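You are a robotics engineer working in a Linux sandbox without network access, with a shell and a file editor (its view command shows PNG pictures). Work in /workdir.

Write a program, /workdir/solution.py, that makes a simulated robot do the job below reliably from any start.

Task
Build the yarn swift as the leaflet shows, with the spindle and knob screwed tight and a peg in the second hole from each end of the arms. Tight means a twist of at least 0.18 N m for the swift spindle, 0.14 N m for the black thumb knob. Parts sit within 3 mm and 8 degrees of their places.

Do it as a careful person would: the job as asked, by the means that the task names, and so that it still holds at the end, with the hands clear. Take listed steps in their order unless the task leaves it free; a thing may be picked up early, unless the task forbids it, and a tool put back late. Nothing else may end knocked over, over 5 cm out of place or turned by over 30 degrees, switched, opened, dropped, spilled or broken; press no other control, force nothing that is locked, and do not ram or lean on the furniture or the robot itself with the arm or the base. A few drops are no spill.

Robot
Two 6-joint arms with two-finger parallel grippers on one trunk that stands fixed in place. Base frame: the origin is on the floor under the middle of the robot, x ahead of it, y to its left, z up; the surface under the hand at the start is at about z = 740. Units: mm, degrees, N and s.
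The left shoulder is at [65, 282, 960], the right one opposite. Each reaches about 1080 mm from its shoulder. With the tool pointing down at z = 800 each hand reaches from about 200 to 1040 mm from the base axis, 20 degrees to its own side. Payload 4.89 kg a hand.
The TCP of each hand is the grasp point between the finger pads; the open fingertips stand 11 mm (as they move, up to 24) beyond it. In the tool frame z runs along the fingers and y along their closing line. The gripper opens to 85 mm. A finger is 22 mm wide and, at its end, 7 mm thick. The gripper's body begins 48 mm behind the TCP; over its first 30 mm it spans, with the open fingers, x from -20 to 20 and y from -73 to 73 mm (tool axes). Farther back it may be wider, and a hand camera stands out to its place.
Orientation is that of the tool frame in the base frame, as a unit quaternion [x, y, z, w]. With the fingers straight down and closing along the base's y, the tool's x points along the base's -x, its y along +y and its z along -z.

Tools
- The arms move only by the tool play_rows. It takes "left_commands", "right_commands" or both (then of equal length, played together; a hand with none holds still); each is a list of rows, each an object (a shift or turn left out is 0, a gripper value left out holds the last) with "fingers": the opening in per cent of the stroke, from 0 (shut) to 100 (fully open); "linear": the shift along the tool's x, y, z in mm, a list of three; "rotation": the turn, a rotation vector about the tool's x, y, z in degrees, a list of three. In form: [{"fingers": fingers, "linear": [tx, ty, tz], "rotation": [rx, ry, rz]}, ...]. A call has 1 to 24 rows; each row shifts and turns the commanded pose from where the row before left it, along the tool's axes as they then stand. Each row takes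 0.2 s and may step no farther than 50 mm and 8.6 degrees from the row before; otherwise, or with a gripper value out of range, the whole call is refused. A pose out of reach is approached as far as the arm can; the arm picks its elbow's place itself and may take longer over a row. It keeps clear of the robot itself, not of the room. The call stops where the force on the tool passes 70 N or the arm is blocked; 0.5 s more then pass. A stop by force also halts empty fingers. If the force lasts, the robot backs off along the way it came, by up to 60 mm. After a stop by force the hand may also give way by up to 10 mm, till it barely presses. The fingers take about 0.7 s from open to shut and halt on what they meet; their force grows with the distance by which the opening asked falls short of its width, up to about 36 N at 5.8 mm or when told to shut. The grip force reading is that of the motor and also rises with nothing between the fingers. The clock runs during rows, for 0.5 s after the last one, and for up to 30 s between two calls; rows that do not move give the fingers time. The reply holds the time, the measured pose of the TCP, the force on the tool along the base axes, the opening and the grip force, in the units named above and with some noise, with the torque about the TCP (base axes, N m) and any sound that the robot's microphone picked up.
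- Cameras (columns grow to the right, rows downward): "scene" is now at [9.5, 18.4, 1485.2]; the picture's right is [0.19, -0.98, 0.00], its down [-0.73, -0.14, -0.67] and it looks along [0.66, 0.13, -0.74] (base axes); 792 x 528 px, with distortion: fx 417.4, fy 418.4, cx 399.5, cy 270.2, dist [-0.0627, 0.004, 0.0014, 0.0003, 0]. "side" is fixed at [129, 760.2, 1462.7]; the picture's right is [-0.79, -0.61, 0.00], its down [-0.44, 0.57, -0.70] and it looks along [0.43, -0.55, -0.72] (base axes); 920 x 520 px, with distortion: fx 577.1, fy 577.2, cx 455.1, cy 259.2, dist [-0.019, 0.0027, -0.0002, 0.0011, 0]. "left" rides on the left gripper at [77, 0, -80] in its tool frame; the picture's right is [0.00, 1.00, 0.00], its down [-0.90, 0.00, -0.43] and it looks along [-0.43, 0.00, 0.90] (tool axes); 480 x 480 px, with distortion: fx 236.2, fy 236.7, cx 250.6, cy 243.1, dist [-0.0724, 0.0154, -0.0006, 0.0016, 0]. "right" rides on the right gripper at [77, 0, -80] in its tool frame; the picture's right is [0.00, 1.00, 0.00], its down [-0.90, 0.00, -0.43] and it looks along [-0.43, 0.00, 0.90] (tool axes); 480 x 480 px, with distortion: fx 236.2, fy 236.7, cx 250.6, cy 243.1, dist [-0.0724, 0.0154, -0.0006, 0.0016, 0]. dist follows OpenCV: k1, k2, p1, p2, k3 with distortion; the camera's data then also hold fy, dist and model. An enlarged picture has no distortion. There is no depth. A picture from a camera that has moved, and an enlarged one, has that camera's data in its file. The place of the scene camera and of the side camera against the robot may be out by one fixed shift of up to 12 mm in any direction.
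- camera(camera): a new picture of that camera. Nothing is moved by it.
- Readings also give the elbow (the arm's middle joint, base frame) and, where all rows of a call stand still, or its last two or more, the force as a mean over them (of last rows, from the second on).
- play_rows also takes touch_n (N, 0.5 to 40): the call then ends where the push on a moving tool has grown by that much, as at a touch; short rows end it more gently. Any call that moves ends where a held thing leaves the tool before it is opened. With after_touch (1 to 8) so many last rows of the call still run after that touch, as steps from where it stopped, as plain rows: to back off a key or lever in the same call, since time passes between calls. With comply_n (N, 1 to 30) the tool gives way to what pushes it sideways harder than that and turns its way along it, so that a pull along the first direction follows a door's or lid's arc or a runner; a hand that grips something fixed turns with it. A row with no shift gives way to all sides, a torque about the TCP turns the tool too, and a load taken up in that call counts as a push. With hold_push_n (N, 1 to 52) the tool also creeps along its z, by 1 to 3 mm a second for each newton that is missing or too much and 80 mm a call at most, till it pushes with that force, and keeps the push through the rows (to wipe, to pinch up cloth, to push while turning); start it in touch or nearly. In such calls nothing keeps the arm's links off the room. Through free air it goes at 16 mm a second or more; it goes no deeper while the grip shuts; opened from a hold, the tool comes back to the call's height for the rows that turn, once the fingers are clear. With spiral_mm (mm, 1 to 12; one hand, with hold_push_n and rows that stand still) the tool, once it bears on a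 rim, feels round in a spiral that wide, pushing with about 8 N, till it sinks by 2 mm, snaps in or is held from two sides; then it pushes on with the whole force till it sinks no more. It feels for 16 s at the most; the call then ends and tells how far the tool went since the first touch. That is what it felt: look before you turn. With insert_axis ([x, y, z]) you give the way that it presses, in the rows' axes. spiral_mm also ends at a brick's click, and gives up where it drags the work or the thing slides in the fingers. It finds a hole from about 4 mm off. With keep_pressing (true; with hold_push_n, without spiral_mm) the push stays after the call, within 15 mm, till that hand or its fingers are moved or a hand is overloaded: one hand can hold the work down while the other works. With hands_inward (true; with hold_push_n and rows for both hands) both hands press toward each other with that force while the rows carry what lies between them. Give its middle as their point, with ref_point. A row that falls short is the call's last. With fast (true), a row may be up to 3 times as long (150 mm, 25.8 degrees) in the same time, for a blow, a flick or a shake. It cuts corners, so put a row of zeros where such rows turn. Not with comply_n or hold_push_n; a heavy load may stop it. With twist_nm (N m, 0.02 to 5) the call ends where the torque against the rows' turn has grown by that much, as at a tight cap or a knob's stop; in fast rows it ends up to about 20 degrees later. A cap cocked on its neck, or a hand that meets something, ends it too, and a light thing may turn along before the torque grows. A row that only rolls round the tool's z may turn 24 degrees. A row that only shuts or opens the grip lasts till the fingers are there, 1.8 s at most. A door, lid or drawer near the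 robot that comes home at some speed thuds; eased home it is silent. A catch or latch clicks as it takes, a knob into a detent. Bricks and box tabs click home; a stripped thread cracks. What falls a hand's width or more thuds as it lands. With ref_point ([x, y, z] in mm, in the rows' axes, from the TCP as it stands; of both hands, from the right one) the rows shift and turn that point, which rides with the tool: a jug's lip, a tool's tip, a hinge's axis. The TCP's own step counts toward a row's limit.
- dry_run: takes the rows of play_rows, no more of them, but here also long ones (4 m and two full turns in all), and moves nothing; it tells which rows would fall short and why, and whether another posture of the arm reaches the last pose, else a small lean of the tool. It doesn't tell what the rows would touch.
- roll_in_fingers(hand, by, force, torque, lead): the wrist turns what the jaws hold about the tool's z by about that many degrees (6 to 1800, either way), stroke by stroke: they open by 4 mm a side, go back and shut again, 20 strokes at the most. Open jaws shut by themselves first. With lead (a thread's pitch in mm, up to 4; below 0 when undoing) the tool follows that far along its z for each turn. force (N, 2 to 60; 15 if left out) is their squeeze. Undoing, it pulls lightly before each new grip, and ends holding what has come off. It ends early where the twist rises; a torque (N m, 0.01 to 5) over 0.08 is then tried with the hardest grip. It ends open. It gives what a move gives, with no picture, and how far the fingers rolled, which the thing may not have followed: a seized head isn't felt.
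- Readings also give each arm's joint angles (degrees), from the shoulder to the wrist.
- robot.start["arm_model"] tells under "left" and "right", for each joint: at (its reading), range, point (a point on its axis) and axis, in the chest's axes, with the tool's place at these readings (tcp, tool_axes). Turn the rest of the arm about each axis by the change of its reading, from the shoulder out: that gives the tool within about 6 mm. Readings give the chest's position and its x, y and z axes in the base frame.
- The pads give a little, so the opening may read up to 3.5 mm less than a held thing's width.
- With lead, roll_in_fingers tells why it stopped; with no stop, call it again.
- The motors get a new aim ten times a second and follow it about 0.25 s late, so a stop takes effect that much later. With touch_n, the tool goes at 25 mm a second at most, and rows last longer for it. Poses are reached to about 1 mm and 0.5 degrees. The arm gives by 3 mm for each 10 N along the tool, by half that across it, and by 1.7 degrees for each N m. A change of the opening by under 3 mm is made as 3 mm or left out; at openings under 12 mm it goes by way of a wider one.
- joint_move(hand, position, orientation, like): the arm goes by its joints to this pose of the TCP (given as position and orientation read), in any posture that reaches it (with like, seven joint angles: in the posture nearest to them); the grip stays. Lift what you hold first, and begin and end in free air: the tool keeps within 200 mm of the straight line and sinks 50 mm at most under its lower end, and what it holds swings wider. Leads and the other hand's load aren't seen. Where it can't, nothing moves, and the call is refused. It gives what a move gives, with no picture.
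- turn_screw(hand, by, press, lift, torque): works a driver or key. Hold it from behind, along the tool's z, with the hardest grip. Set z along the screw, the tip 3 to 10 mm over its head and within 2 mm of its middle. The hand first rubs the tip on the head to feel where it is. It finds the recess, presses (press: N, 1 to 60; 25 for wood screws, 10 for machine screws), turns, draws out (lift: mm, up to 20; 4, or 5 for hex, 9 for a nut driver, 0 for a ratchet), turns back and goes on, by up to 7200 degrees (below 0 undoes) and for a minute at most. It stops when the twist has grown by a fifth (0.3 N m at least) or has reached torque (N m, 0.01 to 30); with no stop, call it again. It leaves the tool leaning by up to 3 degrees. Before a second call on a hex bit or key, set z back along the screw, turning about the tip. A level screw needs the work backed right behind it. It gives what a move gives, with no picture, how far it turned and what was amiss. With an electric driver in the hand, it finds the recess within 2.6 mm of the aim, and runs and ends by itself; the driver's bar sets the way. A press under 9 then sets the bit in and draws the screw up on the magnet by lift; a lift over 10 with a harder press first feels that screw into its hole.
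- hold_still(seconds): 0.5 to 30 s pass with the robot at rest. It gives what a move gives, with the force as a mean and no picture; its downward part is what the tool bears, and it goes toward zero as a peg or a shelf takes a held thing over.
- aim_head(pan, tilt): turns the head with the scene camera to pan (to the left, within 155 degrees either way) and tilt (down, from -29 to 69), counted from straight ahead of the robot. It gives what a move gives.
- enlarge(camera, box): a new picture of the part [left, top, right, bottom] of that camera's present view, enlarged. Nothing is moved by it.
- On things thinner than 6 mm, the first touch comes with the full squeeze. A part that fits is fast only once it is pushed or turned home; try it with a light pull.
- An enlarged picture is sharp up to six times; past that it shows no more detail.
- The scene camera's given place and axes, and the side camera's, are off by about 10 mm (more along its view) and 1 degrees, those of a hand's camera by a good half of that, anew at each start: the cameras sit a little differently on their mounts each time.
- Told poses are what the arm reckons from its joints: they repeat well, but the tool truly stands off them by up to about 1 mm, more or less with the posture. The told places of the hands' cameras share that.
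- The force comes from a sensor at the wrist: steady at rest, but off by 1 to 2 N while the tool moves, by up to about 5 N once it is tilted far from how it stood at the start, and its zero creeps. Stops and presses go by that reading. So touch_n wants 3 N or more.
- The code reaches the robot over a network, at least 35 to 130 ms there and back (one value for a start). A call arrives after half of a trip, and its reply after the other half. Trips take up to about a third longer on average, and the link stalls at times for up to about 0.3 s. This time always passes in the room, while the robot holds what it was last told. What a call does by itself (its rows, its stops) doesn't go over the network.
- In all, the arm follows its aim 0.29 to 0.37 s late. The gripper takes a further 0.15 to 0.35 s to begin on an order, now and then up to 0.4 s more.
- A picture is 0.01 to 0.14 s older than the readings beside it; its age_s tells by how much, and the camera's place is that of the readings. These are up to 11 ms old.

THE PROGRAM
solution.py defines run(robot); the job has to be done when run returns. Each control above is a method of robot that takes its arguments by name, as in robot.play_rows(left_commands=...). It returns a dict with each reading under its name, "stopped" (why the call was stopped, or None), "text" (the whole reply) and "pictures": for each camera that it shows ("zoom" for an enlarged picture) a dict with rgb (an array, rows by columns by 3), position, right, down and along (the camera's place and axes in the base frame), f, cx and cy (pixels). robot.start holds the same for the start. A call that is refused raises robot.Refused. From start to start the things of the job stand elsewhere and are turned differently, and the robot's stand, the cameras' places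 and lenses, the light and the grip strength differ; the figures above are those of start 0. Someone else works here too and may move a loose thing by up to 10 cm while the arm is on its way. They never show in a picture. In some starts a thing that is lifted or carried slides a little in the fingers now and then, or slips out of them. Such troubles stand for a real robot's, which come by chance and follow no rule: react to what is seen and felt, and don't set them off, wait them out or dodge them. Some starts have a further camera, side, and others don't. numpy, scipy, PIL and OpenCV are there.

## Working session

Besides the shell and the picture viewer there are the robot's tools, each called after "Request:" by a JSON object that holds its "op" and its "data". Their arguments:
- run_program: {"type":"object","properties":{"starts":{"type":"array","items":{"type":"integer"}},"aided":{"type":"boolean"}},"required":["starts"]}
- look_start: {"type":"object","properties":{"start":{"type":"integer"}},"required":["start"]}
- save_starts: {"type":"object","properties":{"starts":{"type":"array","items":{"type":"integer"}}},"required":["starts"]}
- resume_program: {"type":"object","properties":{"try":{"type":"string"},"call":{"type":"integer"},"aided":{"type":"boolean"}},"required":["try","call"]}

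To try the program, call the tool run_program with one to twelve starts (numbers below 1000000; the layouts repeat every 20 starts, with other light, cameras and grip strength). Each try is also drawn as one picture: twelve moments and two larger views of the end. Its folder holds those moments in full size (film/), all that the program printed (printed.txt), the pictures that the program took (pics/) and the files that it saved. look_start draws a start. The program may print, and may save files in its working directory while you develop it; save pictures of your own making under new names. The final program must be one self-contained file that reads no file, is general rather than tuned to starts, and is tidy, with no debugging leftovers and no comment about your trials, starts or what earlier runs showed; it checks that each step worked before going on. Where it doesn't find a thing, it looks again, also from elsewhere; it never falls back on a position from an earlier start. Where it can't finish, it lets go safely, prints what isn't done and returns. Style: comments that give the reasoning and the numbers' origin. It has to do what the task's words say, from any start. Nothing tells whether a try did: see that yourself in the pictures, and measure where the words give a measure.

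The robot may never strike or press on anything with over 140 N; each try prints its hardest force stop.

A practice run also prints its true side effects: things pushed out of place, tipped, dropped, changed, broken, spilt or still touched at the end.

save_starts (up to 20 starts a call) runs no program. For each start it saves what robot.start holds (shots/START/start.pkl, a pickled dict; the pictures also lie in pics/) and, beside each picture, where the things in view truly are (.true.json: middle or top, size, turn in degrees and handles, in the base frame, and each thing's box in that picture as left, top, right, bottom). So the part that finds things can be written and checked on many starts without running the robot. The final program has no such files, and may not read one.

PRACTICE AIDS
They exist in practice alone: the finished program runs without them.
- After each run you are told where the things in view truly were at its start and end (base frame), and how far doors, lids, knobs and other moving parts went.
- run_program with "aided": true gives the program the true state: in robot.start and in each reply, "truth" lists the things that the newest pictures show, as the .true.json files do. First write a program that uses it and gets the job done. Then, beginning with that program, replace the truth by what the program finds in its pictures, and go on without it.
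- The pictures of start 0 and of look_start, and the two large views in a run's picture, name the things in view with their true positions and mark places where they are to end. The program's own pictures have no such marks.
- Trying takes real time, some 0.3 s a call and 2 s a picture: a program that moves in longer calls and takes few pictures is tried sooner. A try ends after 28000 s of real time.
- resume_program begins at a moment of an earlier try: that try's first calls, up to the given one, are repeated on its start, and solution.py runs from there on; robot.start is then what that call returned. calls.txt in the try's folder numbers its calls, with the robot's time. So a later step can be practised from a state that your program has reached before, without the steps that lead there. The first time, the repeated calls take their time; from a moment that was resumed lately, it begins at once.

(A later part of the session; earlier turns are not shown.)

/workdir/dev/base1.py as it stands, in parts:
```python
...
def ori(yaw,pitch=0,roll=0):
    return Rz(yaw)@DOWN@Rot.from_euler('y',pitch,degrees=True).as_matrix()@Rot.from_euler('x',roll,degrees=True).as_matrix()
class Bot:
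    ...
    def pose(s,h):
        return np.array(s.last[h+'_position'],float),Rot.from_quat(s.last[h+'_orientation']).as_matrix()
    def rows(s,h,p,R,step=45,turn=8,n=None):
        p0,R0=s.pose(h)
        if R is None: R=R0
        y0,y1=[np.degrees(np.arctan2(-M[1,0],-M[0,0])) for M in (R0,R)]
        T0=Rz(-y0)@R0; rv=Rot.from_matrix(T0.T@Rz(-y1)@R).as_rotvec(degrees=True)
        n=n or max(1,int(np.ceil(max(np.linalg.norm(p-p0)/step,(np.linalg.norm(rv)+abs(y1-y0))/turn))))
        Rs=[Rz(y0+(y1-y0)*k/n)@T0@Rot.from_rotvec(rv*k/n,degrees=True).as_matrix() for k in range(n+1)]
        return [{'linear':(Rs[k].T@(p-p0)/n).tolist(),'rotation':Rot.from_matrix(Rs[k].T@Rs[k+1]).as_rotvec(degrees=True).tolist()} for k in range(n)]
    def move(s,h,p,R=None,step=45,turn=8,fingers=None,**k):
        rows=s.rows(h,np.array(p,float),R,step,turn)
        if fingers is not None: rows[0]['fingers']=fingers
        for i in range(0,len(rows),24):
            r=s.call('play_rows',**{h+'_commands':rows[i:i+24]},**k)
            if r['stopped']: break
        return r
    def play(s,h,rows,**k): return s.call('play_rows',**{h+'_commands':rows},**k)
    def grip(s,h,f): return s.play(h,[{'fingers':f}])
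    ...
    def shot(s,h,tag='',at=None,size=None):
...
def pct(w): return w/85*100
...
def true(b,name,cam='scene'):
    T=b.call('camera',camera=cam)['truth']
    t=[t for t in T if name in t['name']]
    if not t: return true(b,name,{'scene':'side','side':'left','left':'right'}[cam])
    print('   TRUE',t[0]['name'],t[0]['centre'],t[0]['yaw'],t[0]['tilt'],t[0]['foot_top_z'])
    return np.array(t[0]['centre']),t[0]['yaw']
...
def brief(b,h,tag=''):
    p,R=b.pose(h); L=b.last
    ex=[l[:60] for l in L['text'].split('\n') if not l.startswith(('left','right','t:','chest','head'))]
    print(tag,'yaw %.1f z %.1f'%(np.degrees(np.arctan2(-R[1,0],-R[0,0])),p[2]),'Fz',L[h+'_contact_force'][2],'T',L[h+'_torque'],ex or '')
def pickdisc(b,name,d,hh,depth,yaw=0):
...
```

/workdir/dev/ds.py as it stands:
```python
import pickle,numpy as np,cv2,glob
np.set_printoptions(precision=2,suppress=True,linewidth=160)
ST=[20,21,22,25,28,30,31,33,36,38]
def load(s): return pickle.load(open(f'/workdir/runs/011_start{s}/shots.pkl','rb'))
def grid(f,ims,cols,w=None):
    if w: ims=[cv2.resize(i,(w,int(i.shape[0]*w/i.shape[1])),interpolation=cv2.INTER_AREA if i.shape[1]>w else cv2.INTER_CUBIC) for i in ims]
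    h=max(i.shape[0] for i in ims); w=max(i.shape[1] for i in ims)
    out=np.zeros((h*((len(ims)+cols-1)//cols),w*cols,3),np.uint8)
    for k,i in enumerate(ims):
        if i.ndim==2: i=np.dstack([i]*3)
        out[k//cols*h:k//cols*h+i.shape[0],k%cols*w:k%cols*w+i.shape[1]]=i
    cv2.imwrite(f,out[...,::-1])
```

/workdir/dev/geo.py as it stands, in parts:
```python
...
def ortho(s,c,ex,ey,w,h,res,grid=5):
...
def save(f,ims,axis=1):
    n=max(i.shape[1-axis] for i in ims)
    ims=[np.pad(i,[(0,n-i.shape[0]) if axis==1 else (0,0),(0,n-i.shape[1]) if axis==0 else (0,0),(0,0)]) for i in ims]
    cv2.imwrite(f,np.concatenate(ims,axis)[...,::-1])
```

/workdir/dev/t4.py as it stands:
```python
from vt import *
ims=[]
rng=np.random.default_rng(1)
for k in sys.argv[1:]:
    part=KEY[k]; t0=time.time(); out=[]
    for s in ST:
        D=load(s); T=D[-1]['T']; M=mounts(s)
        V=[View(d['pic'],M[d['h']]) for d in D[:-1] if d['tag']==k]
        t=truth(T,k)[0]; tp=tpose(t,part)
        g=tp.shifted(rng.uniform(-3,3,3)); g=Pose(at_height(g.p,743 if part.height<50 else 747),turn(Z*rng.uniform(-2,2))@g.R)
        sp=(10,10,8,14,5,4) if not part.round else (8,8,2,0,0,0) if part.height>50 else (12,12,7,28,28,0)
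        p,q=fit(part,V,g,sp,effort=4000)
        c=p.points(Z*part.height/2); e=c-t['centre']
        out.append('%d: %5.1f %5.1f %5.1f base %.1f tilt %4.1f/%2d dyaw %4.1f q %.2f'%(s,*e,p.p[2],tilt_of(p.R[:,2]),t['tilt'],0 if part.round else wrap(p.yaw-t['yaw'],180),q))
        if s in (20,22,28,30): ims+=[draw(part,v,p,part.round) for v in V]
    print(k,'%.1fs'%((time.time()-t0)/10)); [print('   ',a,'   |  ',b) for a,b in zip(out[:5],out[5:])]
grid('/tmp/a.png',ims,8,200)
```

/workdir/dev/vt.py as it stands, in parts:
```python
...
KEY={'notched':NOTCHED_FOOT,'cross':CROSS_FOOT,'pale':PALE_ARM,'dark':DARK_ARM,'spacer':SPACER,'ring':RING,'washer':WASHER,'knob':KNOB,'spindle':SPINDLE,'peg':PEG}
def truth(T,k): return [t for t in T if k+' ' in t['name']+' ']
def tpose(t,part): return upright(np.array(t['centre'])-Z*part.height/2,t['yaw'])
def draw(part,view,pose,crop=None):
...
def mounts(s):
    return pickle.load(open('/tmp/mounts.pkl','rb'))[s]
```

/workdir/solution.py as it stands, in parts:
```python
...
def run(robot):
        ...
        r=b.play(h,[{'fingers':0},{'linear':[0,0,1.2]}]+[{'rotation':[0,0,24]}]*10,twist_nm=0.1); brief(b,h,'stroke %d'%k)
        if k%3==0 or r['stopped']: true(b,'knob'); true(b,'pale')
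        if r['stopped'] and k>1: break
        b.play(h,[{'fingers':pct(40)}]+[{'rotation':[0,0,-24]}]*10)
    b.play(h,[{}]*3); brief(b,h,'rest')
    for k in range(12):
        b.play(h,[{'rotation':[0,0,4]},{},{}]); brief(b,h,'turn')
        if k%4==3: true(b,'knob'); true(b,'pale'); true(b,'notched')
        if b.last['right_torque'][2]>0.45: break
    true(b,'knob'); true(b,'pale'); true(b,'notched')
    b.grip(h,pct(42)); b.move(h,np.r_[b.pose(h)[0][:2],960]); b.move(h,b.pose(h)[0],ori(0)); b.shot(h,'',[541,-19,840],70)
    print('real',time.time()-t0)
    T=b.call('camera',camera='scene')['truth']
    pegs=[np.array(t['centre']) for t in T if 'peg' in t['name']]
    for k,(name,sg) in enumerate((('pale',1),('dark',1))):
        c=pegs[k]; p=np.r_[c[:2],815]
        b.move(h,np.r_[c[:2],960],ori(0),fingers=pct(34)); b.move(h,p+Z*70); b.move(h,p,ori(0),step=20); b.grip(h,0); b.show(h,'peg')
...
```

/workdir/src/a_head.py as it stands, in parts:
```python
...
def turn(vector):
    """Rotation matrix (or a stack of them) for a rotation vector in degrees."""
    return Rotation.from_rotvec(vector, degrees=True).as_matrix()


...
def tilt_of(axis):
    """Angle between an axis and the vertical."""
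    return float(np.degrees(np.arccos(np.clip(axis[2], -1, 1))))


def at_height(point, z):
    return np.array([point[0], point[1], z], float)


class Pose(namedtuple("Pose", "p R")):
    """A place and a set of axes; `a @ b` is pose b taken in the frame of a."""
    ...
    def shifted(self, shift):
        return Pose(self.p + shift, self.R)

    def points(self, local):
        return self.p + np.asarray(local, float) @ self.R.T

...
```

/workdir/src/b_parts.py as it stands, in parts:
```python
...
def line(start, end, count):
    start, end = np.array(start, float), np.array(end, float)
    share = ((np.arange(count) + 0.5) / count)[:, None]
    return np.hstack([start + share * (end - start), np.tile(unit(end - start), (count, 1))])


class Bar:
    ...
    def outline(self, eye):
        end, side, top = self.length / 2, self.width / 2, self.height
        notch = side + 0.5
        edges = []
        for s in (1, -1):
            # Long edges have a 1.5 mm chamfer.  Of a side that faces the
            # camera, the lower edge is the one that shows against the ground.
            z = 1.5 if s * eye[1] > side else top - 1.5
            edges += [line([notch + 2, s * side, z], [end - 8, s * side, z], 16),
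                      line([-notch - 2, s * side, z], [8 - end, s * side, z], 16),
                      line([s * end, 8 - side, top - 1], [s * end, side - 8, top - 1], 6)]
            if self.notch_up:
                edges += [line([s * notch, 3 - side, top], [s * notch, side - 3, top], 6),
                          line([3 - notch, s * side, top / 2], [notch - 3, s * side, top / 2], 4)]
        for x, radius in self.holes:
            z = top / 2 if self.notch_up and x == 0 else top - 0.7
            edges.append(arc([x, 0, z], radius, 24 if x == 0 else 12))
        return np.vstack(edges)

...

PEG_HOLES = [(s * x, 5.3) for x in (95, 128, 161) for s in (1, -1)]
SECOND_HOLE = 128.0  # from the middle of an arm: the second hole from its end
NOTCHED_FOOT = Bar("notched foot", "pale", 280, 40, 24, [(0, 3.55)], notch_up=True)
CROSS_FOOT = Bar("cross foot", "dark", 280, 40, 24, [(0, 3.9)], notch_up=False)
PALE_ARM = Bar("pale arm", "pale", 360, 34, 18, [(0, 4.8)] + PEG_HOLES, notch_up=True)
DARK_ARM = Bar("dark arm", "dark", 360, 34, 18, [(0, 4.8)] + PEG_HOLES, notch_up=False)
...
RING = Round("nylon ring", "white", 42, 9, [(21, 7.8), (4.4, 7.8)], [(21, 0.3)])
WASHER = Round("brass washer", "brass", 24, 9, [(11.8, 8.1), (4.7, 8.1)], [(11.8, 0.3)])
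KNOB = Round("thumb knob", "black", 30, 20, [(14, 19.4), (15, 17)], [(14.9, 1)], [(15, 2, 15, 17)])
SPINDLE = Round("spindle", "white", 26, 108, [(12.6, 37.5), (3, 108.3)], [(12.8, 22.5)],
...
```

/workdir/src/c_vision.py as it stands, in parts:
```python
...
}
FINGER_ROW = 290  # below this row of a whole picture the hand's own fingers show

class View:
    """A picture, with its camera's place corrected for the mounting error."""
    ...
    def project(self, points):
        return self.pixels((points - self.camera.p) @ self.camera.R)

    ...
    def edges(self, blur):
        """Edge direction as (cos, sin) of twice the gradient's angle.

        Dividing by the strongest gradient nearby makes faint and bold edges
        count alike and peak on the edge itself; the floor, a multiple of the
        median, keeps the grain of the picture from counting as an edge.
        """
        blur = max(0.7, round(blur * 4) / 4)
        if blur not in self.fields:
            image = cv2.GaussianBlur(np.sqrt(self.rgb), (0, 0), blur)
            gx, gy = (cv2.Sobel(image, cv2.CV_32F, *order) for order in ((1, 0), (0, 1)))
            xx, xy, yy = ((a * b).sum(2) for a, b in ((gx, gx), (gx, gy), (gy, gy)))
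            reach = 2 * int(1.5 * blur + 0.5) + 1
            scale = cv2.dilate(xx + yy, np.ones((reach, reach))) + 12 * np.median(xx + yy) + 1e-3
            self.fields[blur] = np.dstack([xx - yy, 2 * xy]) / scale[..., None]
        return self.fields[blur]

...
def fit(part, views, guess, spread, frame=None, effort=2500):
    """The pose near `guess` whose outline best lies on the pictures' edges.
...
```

View /tmp/b.png

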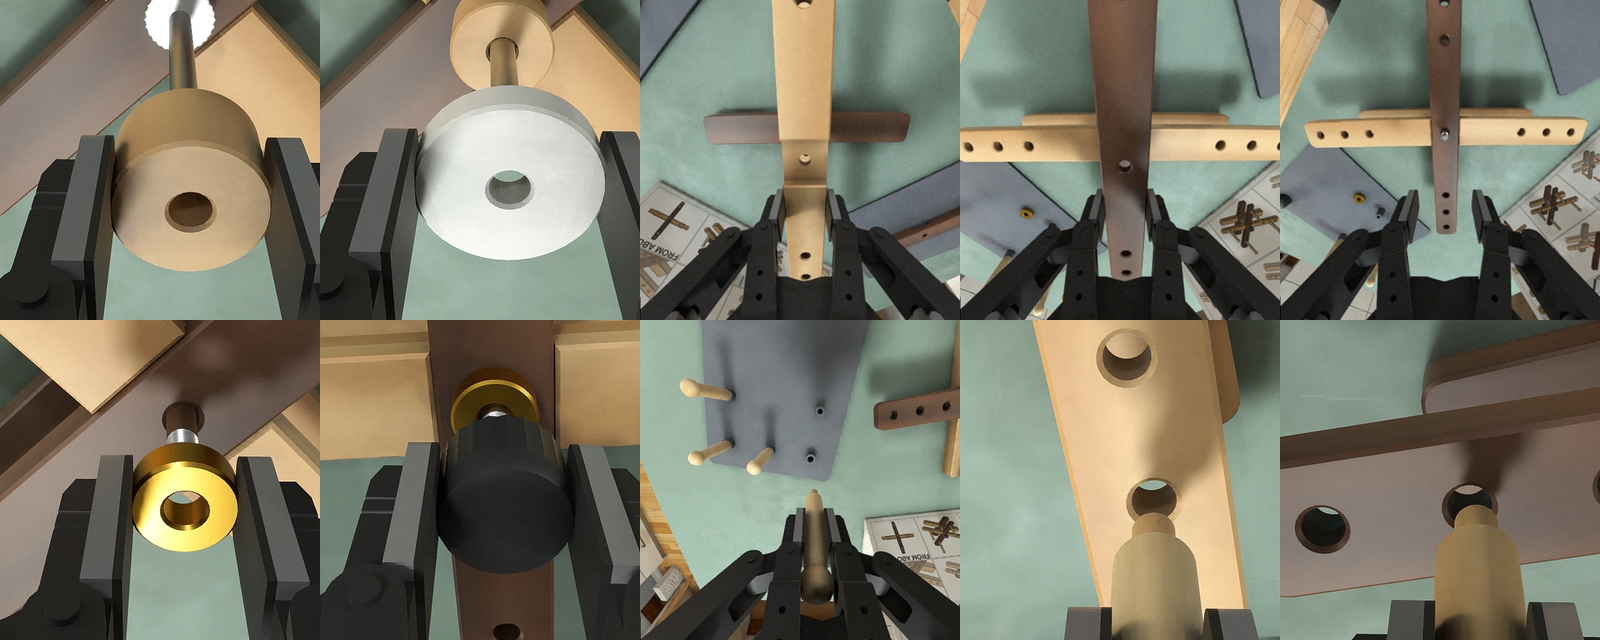

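```bash
cd /workdir; python3 - <<'E'
f='src/b_parts.py'; s=open(f).read()
s=s.replace('''[(11.8, 8.1), (4.7, 8.1)], [(11.8, 0.3)])''','''[(12, 8.1), (11.2, 9), (4.4, 8.1), (5.2, 9)], [(11.9, 0.5)])''')
s=s.replace('''[(14, 19.4), (15, 17)], [(14.9, 1)], [(15, 2, 15, 17)])''','''[(14, 19.4)], [(14.9, 1)], [(15, 2, 15, 17)])''')
a=s.index('            # Long edges'); b=s.index('            if self.notch_up:')
s=s[:a]+'''            # The edges have a 1.5 mm chamfer; a side that faces the camera
            # shows its lower edge as well.
            levels = [(side - 0.3, top - 1.2)] + [(side, 1.0)] * int(s * eye[1] > side + 20)
            for y, z in levels:
                edges += [line([k * (notch + 2), s * y, z], [k * (end - 8), s * y, z], 16) for k in (1, -1)]
            edges.append(line([s * end, 8 - side, top - 1], [s * end, side - 8, top - 1], 6))
'''+s[b:]
open(f,'w').write(s)
E
cd dev; python3 t4.py washer knob notched cross pale dark; python3 - <<'E'
from vt import *
ims=[]
for s in (22,25):
  for k in ('cross','dark','pale'):
    part=KEY[k];D=load(s); T=D[-1]['T']; M=mounts(s)
    V=[View(d['pic'],M[d['h']]) for d in D[:-1] if d['tag']==k]
    p,q=fit(part,V,tpose(truth(T,k)[0],part),(3,3,3,0,0,2))
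    for v in V:
        u=v.project(p.points([0,0,20])); ims.append(cv2.resize(cv2.getRectSubPix(draw(part,v,p),(200,660),(float(u[0]*2),330.)),None,fx=1.3,fy=1.3))
grid('/tmp/a.png',ims[:6],6)
E
```

```text
washer 0.3s
    20:  -0.2  -0.3   2.2 base 746.1 tilt 22.7/23 dyaw  0.0 q 0.62    |   30:  -0.1   0.3  -0.8 base 742.9 tilt 19.1/19 dyaw  0.0 q 0.62
    21:   0.3  -0.7  -0.7 base 744.8 tilt  0.4/ 0 dyaw  0.0 q 0.61    |   31:  -0.0   0.5  -0.9 base 738.6 tilt  1.0/ 0 dyaw  0.0 q 0.60
    22:  -0.3   0.3   0.9 base 746.4 tilt  0.6/ 0 dyaw  0.0 q 0.67    |   33:   0.1   0.0   0.5 base 740.0 tilt  0.4/ 0 dyaw  0.0 q 0.61
    25:   0.8  -0.1   1.8 base 741.3 tilt  0.2/ 0 dyaw  0.0 q 0.55    |   36:   0.1  -0.4   0.1 base 739.6 tilt  0.8/ 0 dyaw  0.0 q 0.59
    28:   0.0   0.6   0.5 base 746.0 tilt  0.7/ 0 dyaw  0.0 q 0.62    |   38:   0.7  -0.5  -1.3 base 744.2 tilt  8.3/ 0 dyaw  0.0 q 0.51
knob 0.2s
    20:  -0.7   0.5   1.2 base 747.2 tilt  0.2/ 0 dyaw  0.0 q 0.51    |   30:  -0.2   1.2   1.0 base 745.5 tilt 16.8/18 dyaw  0.0 q 0.42
    21:   0.2  -0.6  -0.5 base 745.5 tilt  0.2/ 0 dyaw  0.0 q 0.43    |   31:   0.3   0.3  -1.5 base 744.5 tilt  1.2/ 0 dyaw  0.0 q 0.50
    22:  -0.2   0.0  -0.2 base 744.3 tilt 17.4/17 dyaw  0.0 q 0.67    |   33:  -0.2   0.0   0.1 base 746.1 tilt  0.5/ 0 dyaw  0.0 q 0.54
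    25:   1.0  -0.6  -0.2 base 745.8 tilt  0.1/ 0 dyaw  0.0 q 0.51    |   36:  -0.1   0.3   0.1 base 744.8 tilt 21.5/22 dyaw  0.0 q 0.68
    28:   0.5   0.9  -0.3 base 745.7 tilt  0.3/ 0 dyaw  0.0 q 0.47    |   38:   0.3  -0.2  -1.3 base 741.9 tilt 12.6/13 dyaw  0.0 q 0.55
notched 0.3s
    20:   0.3  -0.7   0.5 base 740.5 tilt  0.3/ 0 dyaw  0.4 q 0.77    |   30:  -0.6  -0.9   2.0 base 742.0 tilt  0.7/ 0 dyaw  0.1 q 0.73
    21:   0.2  -0.2   0.1 base 740.1 tilt  0.9/ 0 dyaw -0.2 q 0.68    |   31:  -1.6  -0.3   1.1 base 741.1 tilt  1.2/ 0 dyaw  0.4 q 0.65
    22:  -0.3   1.0   0.8 base 740.8 tilt  1.6/ 0 dyaw  0.1 q 0.65    |   33:  -0.7  -0.2   0.1 base 740.1 tilt  0.2/ 0 dyaw -0.2 q 0.73
    25:   0.2  -1.5   0.3 base 740.3 tilt  0.4/ 0 dyaw  0.2 q 0.72    |   36:  -0.8  -0.0   2.4 base 742.4 tilt  0.5/ 0 dyaw  0.3 q 0.65
    28:  -0.5  -0.6   0.3 base 740.3 tilt  0.5/ 0 dyaw -0.1 q 0.69    |   38:  -0.0  -1.3  -0.9 base 739.1 tilt  0.7/ 0 dyaw  0.2 q 0.73
cross 0.2s
    20:  -0.3   0.2  -0.5 base 745.5 tilt  1.4/ 0 dyaw  0.3 q 0.68    |   30:  -0.5  -1.2   0.4 base 744.7 tilt 11.6/12 dyaw -0.1 q 0.75
    21:  -0.2  -1.1  -2.3 base 742.8 tilt  9.2/10 dyaw  0.5 q 0.70    |   31:  -1.2  -1.6  -0.8 base 744.2 tilt  4.3/ 4 dyaw -0.2 q 0.73
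    22:  -1.8  -2.0   1.6 base 747.8 tilt  8.8/ 0 dyaw -0.5 q 0.56    |   33:  -0.3  -2.1   1.6 base 747.8 tilt  9.8/ 0 dyaw  0.1 q 0.66
    25:  -0.1  -2.5  -0.0 base 746.2 tilt 11.0/ 0 dyaw  0.1 q 0.58    |   36:  -0.0  -2.3   0.8 base 747.0 tilt 10.5/ 0 dyaw  0.1 q 0.64
    28:  -0.9  -2.1   2.6 base 748.8 tilt 10.2/ 0 dyaw -0.2 q 0.58    |   38:  -0.3  -0.5  -0.8 base 743.2 tilt  6.5/ 8 dyaw -0.8 q 0.67
pale 0.3s
    20:  -0.7  -0.6  -0.2 base 745.8 tilt  6.0/ 4 dyaw -0.3 q 0.71    |   30:   0.1   0.0   0.6 base 746.6 tilt  0.4/ 0 dyaw  0.2 q 0.70
    21:  -0.0  -0.3   0.5 base 746.5 tilt  0.7/ 0 dyaw  0.0 q 0.65    |   31:  -0.9  -0.8   1.6 base 745.7 tilt  7.6/ 7 dyaw -0.2 q 0.62
    22:  -0.5  -0.5   0.5 base 746.5 tilt  2.7/ 0 dyaw -0.2 q 0.64    |   33:  -0.3  -0.2   0.3 base 744.4 tilt  7.5/ 8 dyaw -0.2 q 0.68
    25:  -0.1  -1.0   0.8 base 746.8 tilt  1.5/ 0 dyaw -0.0 q 0.61    |   36:  -0.3  -1.0   1.2 base 747.2 tilt  1.4/ 0 dyaw -0.2 q 0.63
    28:  -0.1  -0.4   0.2 base 745.3 tilt  6.0/ 5 dyaw  0.0 q 0.66    |   38:   0.0  -1.2  -1.4 base 744.6 tilt  0.4/ 0 dyaw  0.1 q 0.67
dark 0.3s
    20:   0.3   0.1  -0.1 base 745.9 tilt  3.5/ 0 dyaw -0.1 q 0.66    |   30:   0.1  -0.1   0.7 base 746.7 tilt  3.2/ 0 dyaw  0.4 q 0.67
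    21:   0.2   0.1  -0.3 base 745.7 tilt  4.4/ 0 dyaw  0.1 q 0.62    |   31:  -0.6  -0.5  -0.1 base 745.9 tilt  3.6/ 0 dyaw  0.0 q 0.65
    22:  -0.8  -1.9   0.2 base 746.4 tilt 11.3/ 0 dyaw -0.1 q 0.54    |   33:  -0.7  -0.4  -0.1 base 745.9 tilt  3.2/ 0 dyaw -0.1 q 0.66
    25:   0.0  -2.2  -0.3 base 745.8 tilt  9.8/ 0 dyaw  0.0 q 0.58    |   36:   0.2  -0.2   0.3 base 746.3 tilt  3.5/ 0 dyaw  0.1 q 0.58
    28:  -0.4  -1.9   0.7 base 746.8 tilt 10.7/ 0 dyaw  0.0 q 0.62    |   38:  -0.2  -0.5  -0.2 base 745.8 tilt  3.2/ 0 dyaw  0.2 q 0.65
```

View /tmp/a.png

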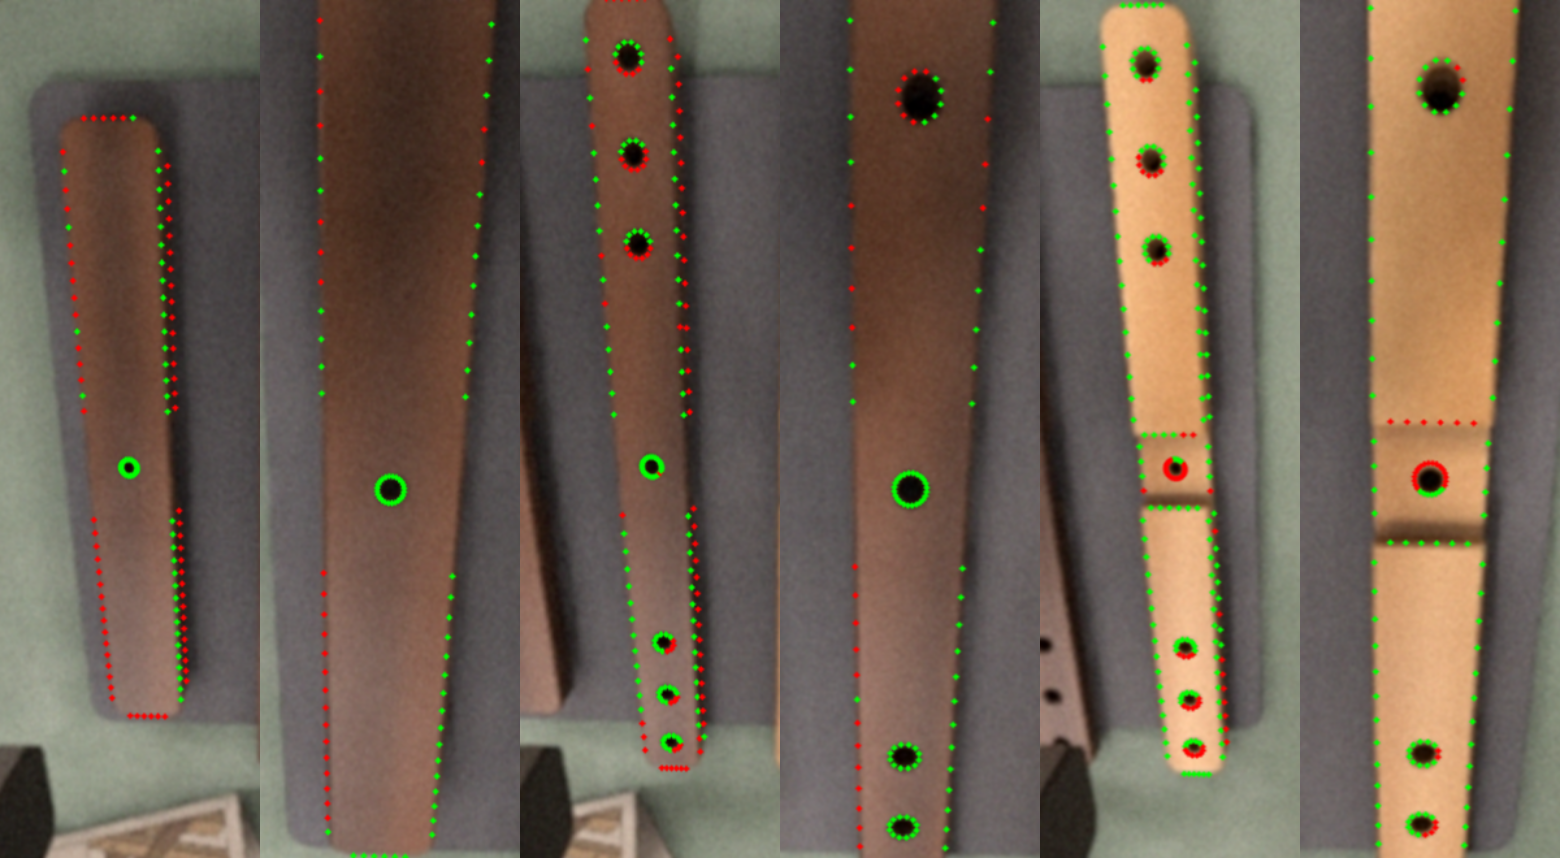

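```bash
cd /workdir; python3 - <<'E'
f='src/b_parts.py'; s=open(f).read()
s=s.replace("z = top / 2 if self.notch_up and x == 0 else top - 0.7","z = (top / 2 if self.notch_up and x == 0 else top) - (1.0 if radius > 3.55 else 0.0)")
s=s.replace("(s * x, 5.3)","(s * x, 5.0)").replace("(0, 4.8)","(0, 4.4)").replace("(0, 3.9)","(0, 3.6)")
open(f,'w').write(s)
f='src/c_vision.py'; s=open(f).read()
s=s.replace('''            image = cv2.GaussianBlur(np.sqrt(self.rgb), (0, 0), blur)
''','''            image = cv2.GaussianBlur(np.sqrt(self.rgb), (0, 0), blur)
            # Dark wood differs from the grey board in hue more than in brightness.
            image -= GREY * image.mean(2, keepdims=True)
''').replace('FINGER_ROW =','GREY=float(os.environ.get("GREY",0.5)); FLOOR=float(os.environ.get("FLOOR",12))\nFINGER_ROW =').replace('12 * np.median','FLOOR * np.median')
open(f,'w').write(s)
E
cd dev; cat > t6.py <<'E'
from vt import *
rng=np.random.default_rng(1); o=''
for k in ('notched','cross','pale','dark','washer','knob','peg'):
    part=KEY[k]; E=[]
    for s in ST:
        D=load(s); T=D[-1]['T']; M=mounts(s)
        V=[View(d['pic'],M[d['h']]) for d in D[:-1] if d['tag']==k]
        t=truth(T,k)[0]; tp=tpose(t,part)
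        g=tp.shifted(rng.uniform(-3,3,3)); g=Pose(at_height(g.p,743 if part.height<50 else 747),turn(Z*rng.uniform(-2,2))@g.R)
        sp=(10,10,8,14,5,4) if not part.round else (8,8,2,0,0,0) if part.height>50 else (12,12,7,28,28,0)
        p,q=fit(part,V,g,sp,effort=4000); e=p.points(Z*part.height/2)-t['centre']
        E.append([np.hypot(*e[:2]),abs(e[2]),abs(tilt_of(p.R[:,2])-t['tilt']),q])
    E=np.array(E); o+=' %s xy%.1f z%.1f t%.1f/%.0f q%.2f|'%(k[:3],*E.mean(0)[:3],E[:,2].max(),E[:,3].min())
print(o)
E
for g in 0 0.5 0.7; do for f in 5 12; do (echo "$g $f $(GREY=$g FLOOR=$f python3 t6.py)") & done; wait; done
```

```text
0 5  not xy1.0 z0.8 t0.7/2 q0.66| cro xy1.8 z1.0 t5.6/12 q0.64| pal xy0.7 z0.6 t0.8/2 q0.68| dar xy0.9 z0.3 t5.5/11 q0.62| was xy0.5 z1.0 t1.3/8 q0.51| kno xy0.6 z0.6 t0.5/1 q0.42| peg xy0.5 z1.3 t0.0/0 q0.76|
0 12  not xy1.0 z0.8 t0.7/2 q0.65| cro xy1.8 z1.0 t5.5/12 q0.58| pal xy0.7 z0.6 t0.9/2 q0.67| dar xy1.1 z0.3 t6.2/12 q0.57| was xy0.5 z1.0 t1.3/8 q0.51| kno xy0.6 z0.6 t0.5/1 q0.42| peg xy0.5 z1.3 t0.0/0 q0.74|
0.5 12  not xy1.0 z1.2 t0.6/2 q0.69| cro xy1.7 z1.2 t5.2/10 q0.65| pal xy0.7 z0.7 t0.8/2 q0.67| dar xy0.8 z0.3 t3.3/10 q0.64| was xy0.5 z1.0 t1.3/8 q0.52| kno xy0.6 z0.6 t0.5/1 q0.43| peg xy0.5 z1.3 t0.0/0 q0.79|
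0.5 5  not xy1.0 z1.2 t0.6/2 q0.70| cro xy1.5 z1.0 t4.4/10 q0.70| pal xy0.7 z0.7 t0.7/2 q0.69| dar xy0.7 z0.3 t2.6/9 q0.67| was xy0.5 z1.0 t1.3/8 q0.52| kno xy0.6 z0.6 t0.4/1 q0.43| peg xy0.5 z1.3 t0.0/0 q0.80|
0.7 12  not xy1.1 z1.5 t0.8/2 q0.70| cro xy1.2 z0.8 t2.5/9 q0.67| pal xy0.7 z0.7 t0.6/1 q0.65| dar xy0.7 z0.4 t0.5/1 q0.64| was xy0.5 z1.0 t1.2/8 q0.53| kno xy0.6 z0.6 t0.4/1 q0.44| peg xy0.5 z1.3 t0.0/0 q0.81|
0.7 5  not xy1.1 z1.5 t0.8/2 q0.73| cro xy1.2 z0.7 t2.4/9 q0.73| pal xy0.7 z0.7 t0.7/2 q0.68| dar xy0.7 z0.4 t0.7/1 q0.69| was xy0.5 z1.0 t1.2/8 q0.53| kno xy0.6 z0.6 t0.4/1 q0.46| peg xy0.5 z1.3 t0.0/0 q0.81|
```

```bash
cd /workdir/dev; for g in 0.75 0.82 0.9; do for f in 3 6; do (echo "$g $f $(GREY=$g FLOOR=$f python3 t6.py)") & done; wait; done; python3 - <<'E'
import pickle,numpy as np,cv2
D=pickle.load(open('/workdir/runs/012_start4/shots.pkl','rb'))
print([(i,d['tag'],d['h'],np.round(d['p']).tolist()) for i,d in enumerate(D)])
from geo import *
s=[d for d in D if d['tag']=='peg'][1]; p=np.array(s['p']); R=Rot.from_quat(s['q']).as_matrix()
# plane through the peg's axis, facing the camera
a=ortho(s,p+R@[0,0,55],R[:,1],-R[:,2]*-1,14,22,0.06,grid=2)
s2=[d for d in D if d['tag']=='peg'][0]; p=np.array(s2['p']); R=Rot.from_quat(s2['q']).as_matrix()
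b=ortho(s2,p+R@[0,0,20],R[:,1],R[:,2],30,70,0.19,grid=10)
save('/tmp/a.png',[a,b,cv2.resize(s['pic']['rgb'],(720,720))])
E
```

```text
0.75 3  not xy1.1 z1.7 t0.9/2 q0.72| cro xy1.0 z0.7 t0.9/2 q0.75| pal xy0.7 z0.8 t0.6/1 q0.68| dar xy0.7 z0.4 t0.6/1 q0.71| was xy0.5 z1.0 t1.2/7 q0.52| kno xy0.6 z0.6 t0.4/1 q0.47| peg xy0.5 z1.3 t0.0/0 q0.82|
0.75 6  not xy1.1 z1.7 t0.9/1 q0.71| cro xy1.0 z0.7 t1.0/2 q0.73| pal xy0.7 z0.8 t0.7/1 q0.67| dar xy0.7 z0.4 t0.5/1 q0.68| was xy0.5 z1.0 t1.3/8 q0.53| kno xy0.6 z0.6 t0.4/1 q0.46| peg xy0.5 z1.3 t0.0/0 q0.81|
0.82 3  not xy1.2 z2.0 t1.0/2 q0.69| cro xy1.0 z0.8 t1.5/3 q0.76| pal xy0.7 z0.8 t0.7/2 q0.66| dar xy0.8 z0.5 t0.9/2 q0.70| was xy0.5 z1.1 t1.2/7 q0.52| kno xy0.6 z0.6 t0.4/1 q0.49| peg xy0.5 z1.3 t0.0/0 q0.82|
0.82 6  not xy1.2 z2.0 t1.1/2 q0.68| cro xy1.0 z0.8 t1.6/3 q0.74| pal xy0.7 z0.7 t0.7/2 q0.65| dar xy0.8 z0.5 t0.9/1 q0.67| was xy0.5 z1.1 t1.2/7 q0.52| kno xy0.6 z0.6 t0.5/1 q0.48| peg xy0.5 z1.3 t0.0/0 q0.82|
0.9 6  not xy1.3 z2.7 t1.0/2 q0.62| cro xy1.1 z0.9 t2.6/4 q0.68| pal xy0.6 z0.7 t0.8/3 q0.58| dar xy0.9 z0.7 t1.5/2 q0.60| was xy0.5 z1.0 t1.6/8 q0.51| kno xy0.6 z0.6 t0.4/1 q0.51| peg xy0.5 z1.3 t0.0/0 q0.82|
0.9 3  not xy1.3 z2.7 t1.0/2 q0.64| cro xy1.1 z0.9 t2.6/4 q0.70| pal xy0.6 z0.7 t0.8/2 q0.60| dar xy0.9 z0.7 t1.5/2 q0.63| was xy0.5 z1.0 t1.5/6 q0.51| kno xy0.6 z0.6 t0.4/1 q0.53| peg xy0.5 z1.3 t0.0/0 q0.82|
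[(0, 'spacer', 'right', [540.0, -19.0, 892.0]), (1, 'ring', 'right', [540.0, -19.0, 882.0]), (2, 'ring', 'right', [540.0, -19.0, 928.0]), (3, 'pale', 'left', [567.0, 6.0, 884.0]), (4, 'pale', 'left', [565.0, 6.0, 930.0]), (5, 'dark', 'left', [566.0, -45.0, 884.0]), (6, 'dark', 'left', [564.0, -46.0, 930.0]), (7, 'washer', 'right', [540.0, -20.0, 883.0]), (8, '', 'right', [539.0, -19.0, 930.0]), (9, 'knob', 'right', [539.0, -19.0, 886.0]), (10, '', 'right', [542.0, -20.0, 878.0]), (11, '', 'right', [542.0, -19.0, 961.0]), (12, 'peg', 'right', [650.0, -277.0, 955.0]), (13, 'peg', 'right', [668.0, 4.0, 906.0]), (14, 'peg', 'right', [668.0, 4.0, 980.0]), (15, 'peg', 'right', [639.0, -350.0, 955.0]), (16, 'peg', 'right', [563.0, -145.0, 905.0]), (17, 'peg', 'right', [562.0, -146.0, 980.0])]
```

View /tmp/a.png

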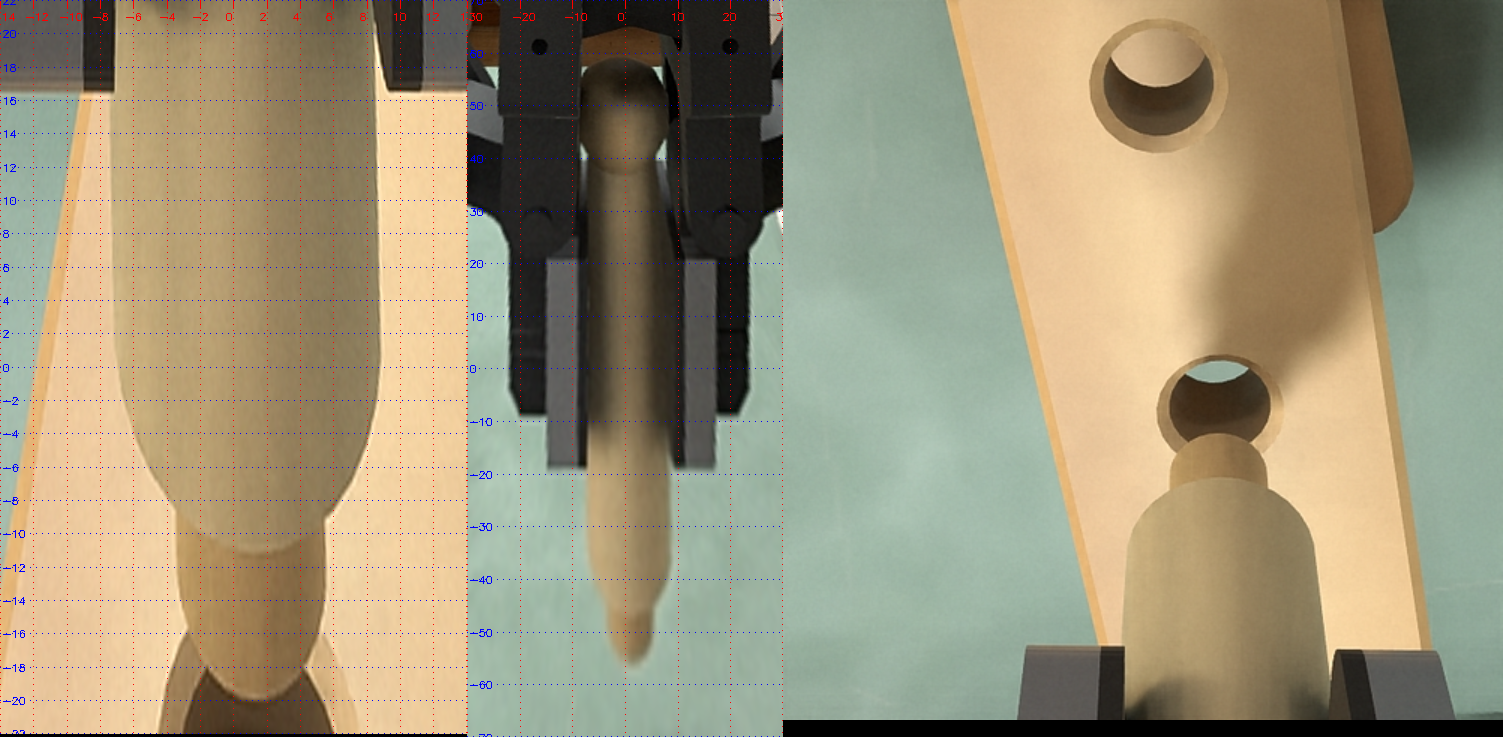

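```bash
cd /workdir; python3 - <<'E'
f='src/c_vision.py'; s=open(f).read()
s=s.replace('GREY=float(os.environ.get("GREY",0.5)); FLOOR=float(os.environ.get("FLOOR",12))\n','').replace('GREY *','0.75 *').replace('FLOOR *','4 *')
open(f,'w').write(s)
f='src/b_parts.py'; s=open(f).read()
s=s.replace("(side - 0.3, top - 1.2)","(side, top - 1.4)")
open(f,'w').write(s)
E
cd dev; cat > e7.py <<'E'
import time
def run(robot):
    b=Bot(robot); h='right'; t0=time.time()
    b.last=robot.hold_still(seconds=0.5)
    c=np.array([541.2,-19.,776])
    b.play(h,[{}]*3); F0=np.array(b.last['right_contact_force']); T0=np.array(b.last['right_torque'])
    def rep(tag):
        p,R=b.pose(h); F=np.array(b.last['right_contact_force'])-F0; T=np.array(b.last['right_torque'])-T0
        print(tag,'yaw %.1f'%np.degrees(np.arctan2(-R[1,0],-R[0,0])),p,'F',F,'T',T,'axis %.2f'%(T+np.cross(p-c,F)/1000)[2]); return (T+np.cross(p-c,F)/1000)[2]
    b.grip(h,0); b.play(h,[{}]*3); rep('grip')
    p,R=b.pose(h); d=np.array([.15,.15,.3])*(R.T@(-Z*16))
    b.play(h,[{'linear':(d/3).tolist()}]*3+[{}]*3); rep('press')
    ref=(R.T@(c-p)).tolist(); rv=(R.T@(-Z*3)).tolist()
    for k in range(16):
        b.play(h,[{'rotation':rv},{},{},{}],ref_point=ref)
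        if rep('turn')>0.6: break
        if k%4==3: true(b,'spindle');true(b,'notched')
    true(b,'spindle');true(b,'notched')
    for k in range(9):
        b.play(h,[{'rotation':(-np.array(rv)).tolist()},{},{}],ref_point=ref); rep('back')
    true(b,'spindle');true(b,'notched')
    b.grip(h,pct(44)); p,R=b.pose(h); b.move(h,p-R[:,2]*25+Z*10,R); b.move(h,p+Z*130,R)
    b.move(h,[560,-60,1000],ori(90))
    b.move('left',[560,300,1100],ori(90)); b.move('left',[560,200,960],ori(90,-80))
    b.shot('left','side'); print(b.pose('right'))
    b.move(h,[560,-60,1000],ori(0)); b.shot('left','side'); print(b.pose('right'))
    b.shots[-1]['r']=b.pose('right'); b.save()
E
cat base1.py e7.py > ../solution.py; python3 -c "
from base1 import *
print(ori(90,-80)); print(ori(90,80))"
```

```text
[[-0.   -1.    0.  ]
 [-0.17  0.    0.98]
 [-0.98  0.   -0.17]]
[[-0.   -1.   -0.  ]
 [-0.17  0.   -0.98]
 [ 0.98  0.   -0.17]]
```

```bash
cd /workdir/dev; sed -i 's/b.move(.left.,\[560,200,960\],ori(90,-80))/b.move("left",[560,130,1060],ori(90,70))/' e7.py; cat base1.py e7.py > ../solution.py
```

```text
(no output)
```

Request:
{"op": "resume_program", "data": {"try": "008_start4", "call": 77, "aided": true}}

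```text
start 4: the program ran to its end; ended at 203 s after 51 calls; force stops 0; side effects: none; picture: runs/013_start4/film.png
truly, at the start (base frame, mm): notched swift foot middle [577.0, 71.0, 752.0], turned -180.0 degrees; swift cross foot middle [508.0, 221.0, 758.0], turned -15.0 degrees; wooden spacer middle [471.0, -400.0, 757.0], turned 170.0 degrees; nylon bearing ring middle [390.0, -301.0, 750.0], turned 23.0 degrees; brass washer middle [517.0, -267.0, 750.0], turned 63.0 degrees; pale swift arm middle [549.0, 375.0, 755.0], turned -15.0 degrees; dark swift arm middle [529.0, 298.0, 755.0], turned -15.0 degrees; yarn peg middle [651.0, -277.0, 800.0], turned -99.0 degrees; yarn peg middle [639.0, -351.0, 800.0], turned -99.0 degrees; yarn peg middle [626.0, -425.0, 800.0], turned -99.0 degrees; yarn peg middle [547.0, -412.0, 800.0], turned -99.0 degrees; swift spindle middle [572.0, -264.0, 801.0], turned -99.0 degrees; black thumb knob middle [389.0, -401.0, 756.0], turned -137.0 degrees; parts board middle [525.0, -332.0, 754.0], turned -99.0 degrees; leaflet middle [865.0, 72.0, 873.0], turned -83.0 degrees; parts board middle [529.0, 298.0, 743.0], turned -105.0 degrees
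truly, at the end (base frame, mm): notched swift foot middle [541.0, -17.0, 752.0], turned -151.0 degrees; swift cross foot middle [541.0, -17.0, 752.0], turned -61.0 degrees; wooden spacer middle [471.0, -400.0, 757.0], turned 170.0 degrees; nylon bearing ring middle [390.0, -301.0, 750.0], turned 23.0 degrees; brass washer middle [517.0, -267.0, 750.0], turned 63.0 degrees; pale swift arm middle [549.0, 375.0, 755.0], turned -15.0 degrees; dark swift arm middle [529.0, 298.0, 755.0], turned -15.0 degrees; yarn peg middle [651.0, -277.0, 800.0], turned -99.0 degrees; yarn peg middle [639.0, -351.0, 800.0], turned -99.0 degrees; yarn peg middle [626.0, -425.0, 800.0], turned -99.0 degrees; yarn peg middle [547.0, -412.0, 800.0], turned -99.0 degrees; swift spindle middle [541.0, -17.0, 796.0], turned -118.0 degrees; black thumb knob middle [389.0, -401.0, 756.0], turned -137.0 degrees; parts board middle [529.0, 298.0, 743.0], turned -105.0 degrees; leaflet middle [865.0, 72.0, 873.0], turned -83.0 degrees; parts board middle [525.0, -332.0, 754.0], turned -99.0 degrees
[-0.13  0.11  0.38] axis 0.39
turn yaw 76.3 [539.  -26.3 790.8] F [ 1.7 -0.8  9.3] T [-0.03  0.08  0.41] axis 0.42
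   TRUE swift spindle [540.0, -18.0, 796.0] -117.0 0 [742.0, 850.0]
   TRUE notched swift foot [540.0, -18.0, 752.0] -138.0 0 [740.0, 764.0]
turn yaw 73.3 [538.6 -26.  790.7] F [-0.1  1.1  9.7] T [-0.22 -0.02  0.44] axis 0.44
turn yaw 70.4 [538.2 -25.8 790.7] F [ 2.  -0.1  9. ] T [-0.09 -0.1   0.4 ] axis 0.41
turn yaw 67.4 [537.7 -25.7 790.8] F [ 1.1 -0.1  9. ] T [-0.07 -0.01  0.36] axis 0.37
turn yaw 64.5 [537.6 -24.9 790.8] F [-1.4 -0.2 10.3] T [ 0.14 -0.04  0.48] axis 0.47
   TRUE swift spindle [541.0, -17.0, 796.0] -129.0 0 [742.0, 850.0]
   TRUE notched swift foot [541.0, -17.0, 752.0] -147.0 0 [740.0, 764.0]
turn yaw 61.4 [536.8 -24.6 791. ] F [ 1.5 -1.   9.4] T [ 0.1  -0.17  0.31] axis 0.32
turn yaw 58.7 [536.8 -24.2 791. ] F [ 0.1 -0.3  8.7] T [ 0.04 -0.3   0.42] axis 0.42
turn yaw 55.5 [536.3 -24.2 790.9] F [1.8 1.  9.3] T [-0.03 -0.09  0.53] axis 0.53
turn yaw 52.4 [536.3 -23.9 790.9] F [ 1.7 -0.5  9.5] T [-0.06 -0.09  0.41] axis 0.42
   TRUE swift spindle [541.0, -17.0, 796.0] -140.0 0 [742.0, 850.0]
   TRUE notched swift foot [541.0, -17.0, 752.0] -157.0 0 [740.0, 764.0]
   TRUE swift spindle [541.0, -17.0, 796.0] -140.0 0 [742.0, 850.0]
   TRUE notched swift foot [541.0, -17.0, 752.0] -157.0 0 [740.0, 764.0]
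back yaw 53.9 [536.3 -24.3 790.9] F [ 0.9 -0.5  9.3] T [ 0.09 -0.08 -0.31] axis -0.30
back yaw 57.0 [536.6 -24.5 790.9] F [-0.4 -2.1 10.1] T [-0.04  0.23 -0.36] axis -0.35
back yaw 60.1 [537.  -24.4 790.8] F [0.1 1.1 8.2] T [-0.03 -0.09 -0.38] axis -0.38
back yaw 63.3 [536.8 -25.4 790.9] F [-0.1 -0.3  8.6] T [ 0.03  0.1  -0.17] axis -0.17
back yaw 66.0 [537.3 -25.6 790.9] F [-0.3 -1.1  8.9] T [ 0.07  0.13 -0.32] axis -0.32
back yaw 69.4 [538.  -25.5 791. ] F [-0.3  0.6  9.3] T [-0.14  0.13 -0.23] axis -0.23
back yaw 72.5 [538.5 -25.6 791. ] F [-0.6  0.8 10. ] T [-0.12  0.19 -0.16] axis -0.17
back yaw 75.4 [538.7 -25.8 790.7] F [ 0.3 -0.7  9.6] T [-0.1   0.16  0.  ] axis 0.00
back yaw 78.4 [539.2 -25.8 790.7] F [ 3.  -0.5  9.5] T [-0.06  0.27 -0.02] axis 0.00
   TRUE swift spindle [541.0, -17.0, 796.0] -118.0 0 [742.0, 850.0]
   TRUE notched swift foot [541.0, -17.0, 752.0] -151.0 0 [740.0, 764.0]
(array([ 560.2,  -60.4, 1000.4]), array([[ 0.01, -1.  ,  0.  ],
       [-1.  , -0.01,  0.  ],
       [ 0.  , -0.  , -1.  ]]))
(array([ 560.3,  -60.4, 1000.4]), array([[-1.,  0.,  0.],
       [ 0.,  1., -0.],
       [-0., -0., -1.]]))
```

```bash
cd /workdir/dev; head -14 ../runs/013_start4/printed.txt; python3 - <<'E'
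from geo import *
D=pickle.load(open('/workdir/runs/013_start4/shots.pkl','rb'))
c=[560.2,-60.4,1040.4]
a=ortho(D[0],np.array(c)+[0,8,0],[1,0,0],[0,0,-1],90,80,0.25,grid=10)
b=ortho(D[1],np.array(c)+[0,20,30],[1,0,0],[0,0,-1],110,110,0.34,grid=10)
save('/tmp/a.png',[(255*(x/255.)**0.6).astype(np.uint8) for x in (a,b)])
E
```

```text
grip yaw 99.8 [542.1 -27.6 791.2] F [1.5 0.4 0. ] T [-0.13  0.   -0.04] axis -0.03
press yaw 99.8 [542.3 -27.3 791.2] F [-0.7 -2.9  9.9] T [-0.14  0.34  0.15] axis 0.14
turn yaw 97.1 [541.8 -27.2 791.2] F [ 1.6 -2.4  9.4] T [-0.03  0.05  0.18] axis 0.19
turn yaw 94.4 [541.4 -27.2 791. ] F [-1.3 -3.6  9.7] T [-0.04 -0.05  0.26] axis 0.25
turn yaw 91.5 [541.4 -26.5 791. ] F [ 2.2 -1.4  9.5] T [-0.02  0.07  0.32] axis 0.34
turn yaw 87.9 [540.9 -26.6 790.9] F [1.  0.3 8.7] T [-0.03 -0.08  0.07] axis 0.08
   TRUE swift spindle [541.0, -18.0, 796.0] -107.0 0 [742.0, 850.0]
   TRUE notched swift foot [541.0, -18.0, 752.0] -137.0 0 [740.0, 764.0]
turn yaw 84.8 [540.5 -26.5 791. ] F [0.2 0.5 9.8] T [-0.08 -0.11  0.11] axis 0.11
turn yaw 82.0 [540.1 -26.5 791. ] F [ 2.7  0.1 10. ] T [-0.1   0.18  0.25] axis 0.27
turn yaw 79.3 [539.5 -26.5 790.8] F [ 1.9 -0.4  8.6] T [-0.13  0.11  0.38] axis 0.39
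turn yaw 76.3 [539.  -26.3 790.8] F [ 1.7 -0.8  9.3] T [-0.03  0.08  0.41] axis 0.42
   TRUE swift spindle [540.0, -18.0, 796.0] -117.0 0 [742.0, 850.0]
   TRUE notched swift foot [540.0, -18.0, 752.0] -138.0 0 [740.0, 764.0]
```

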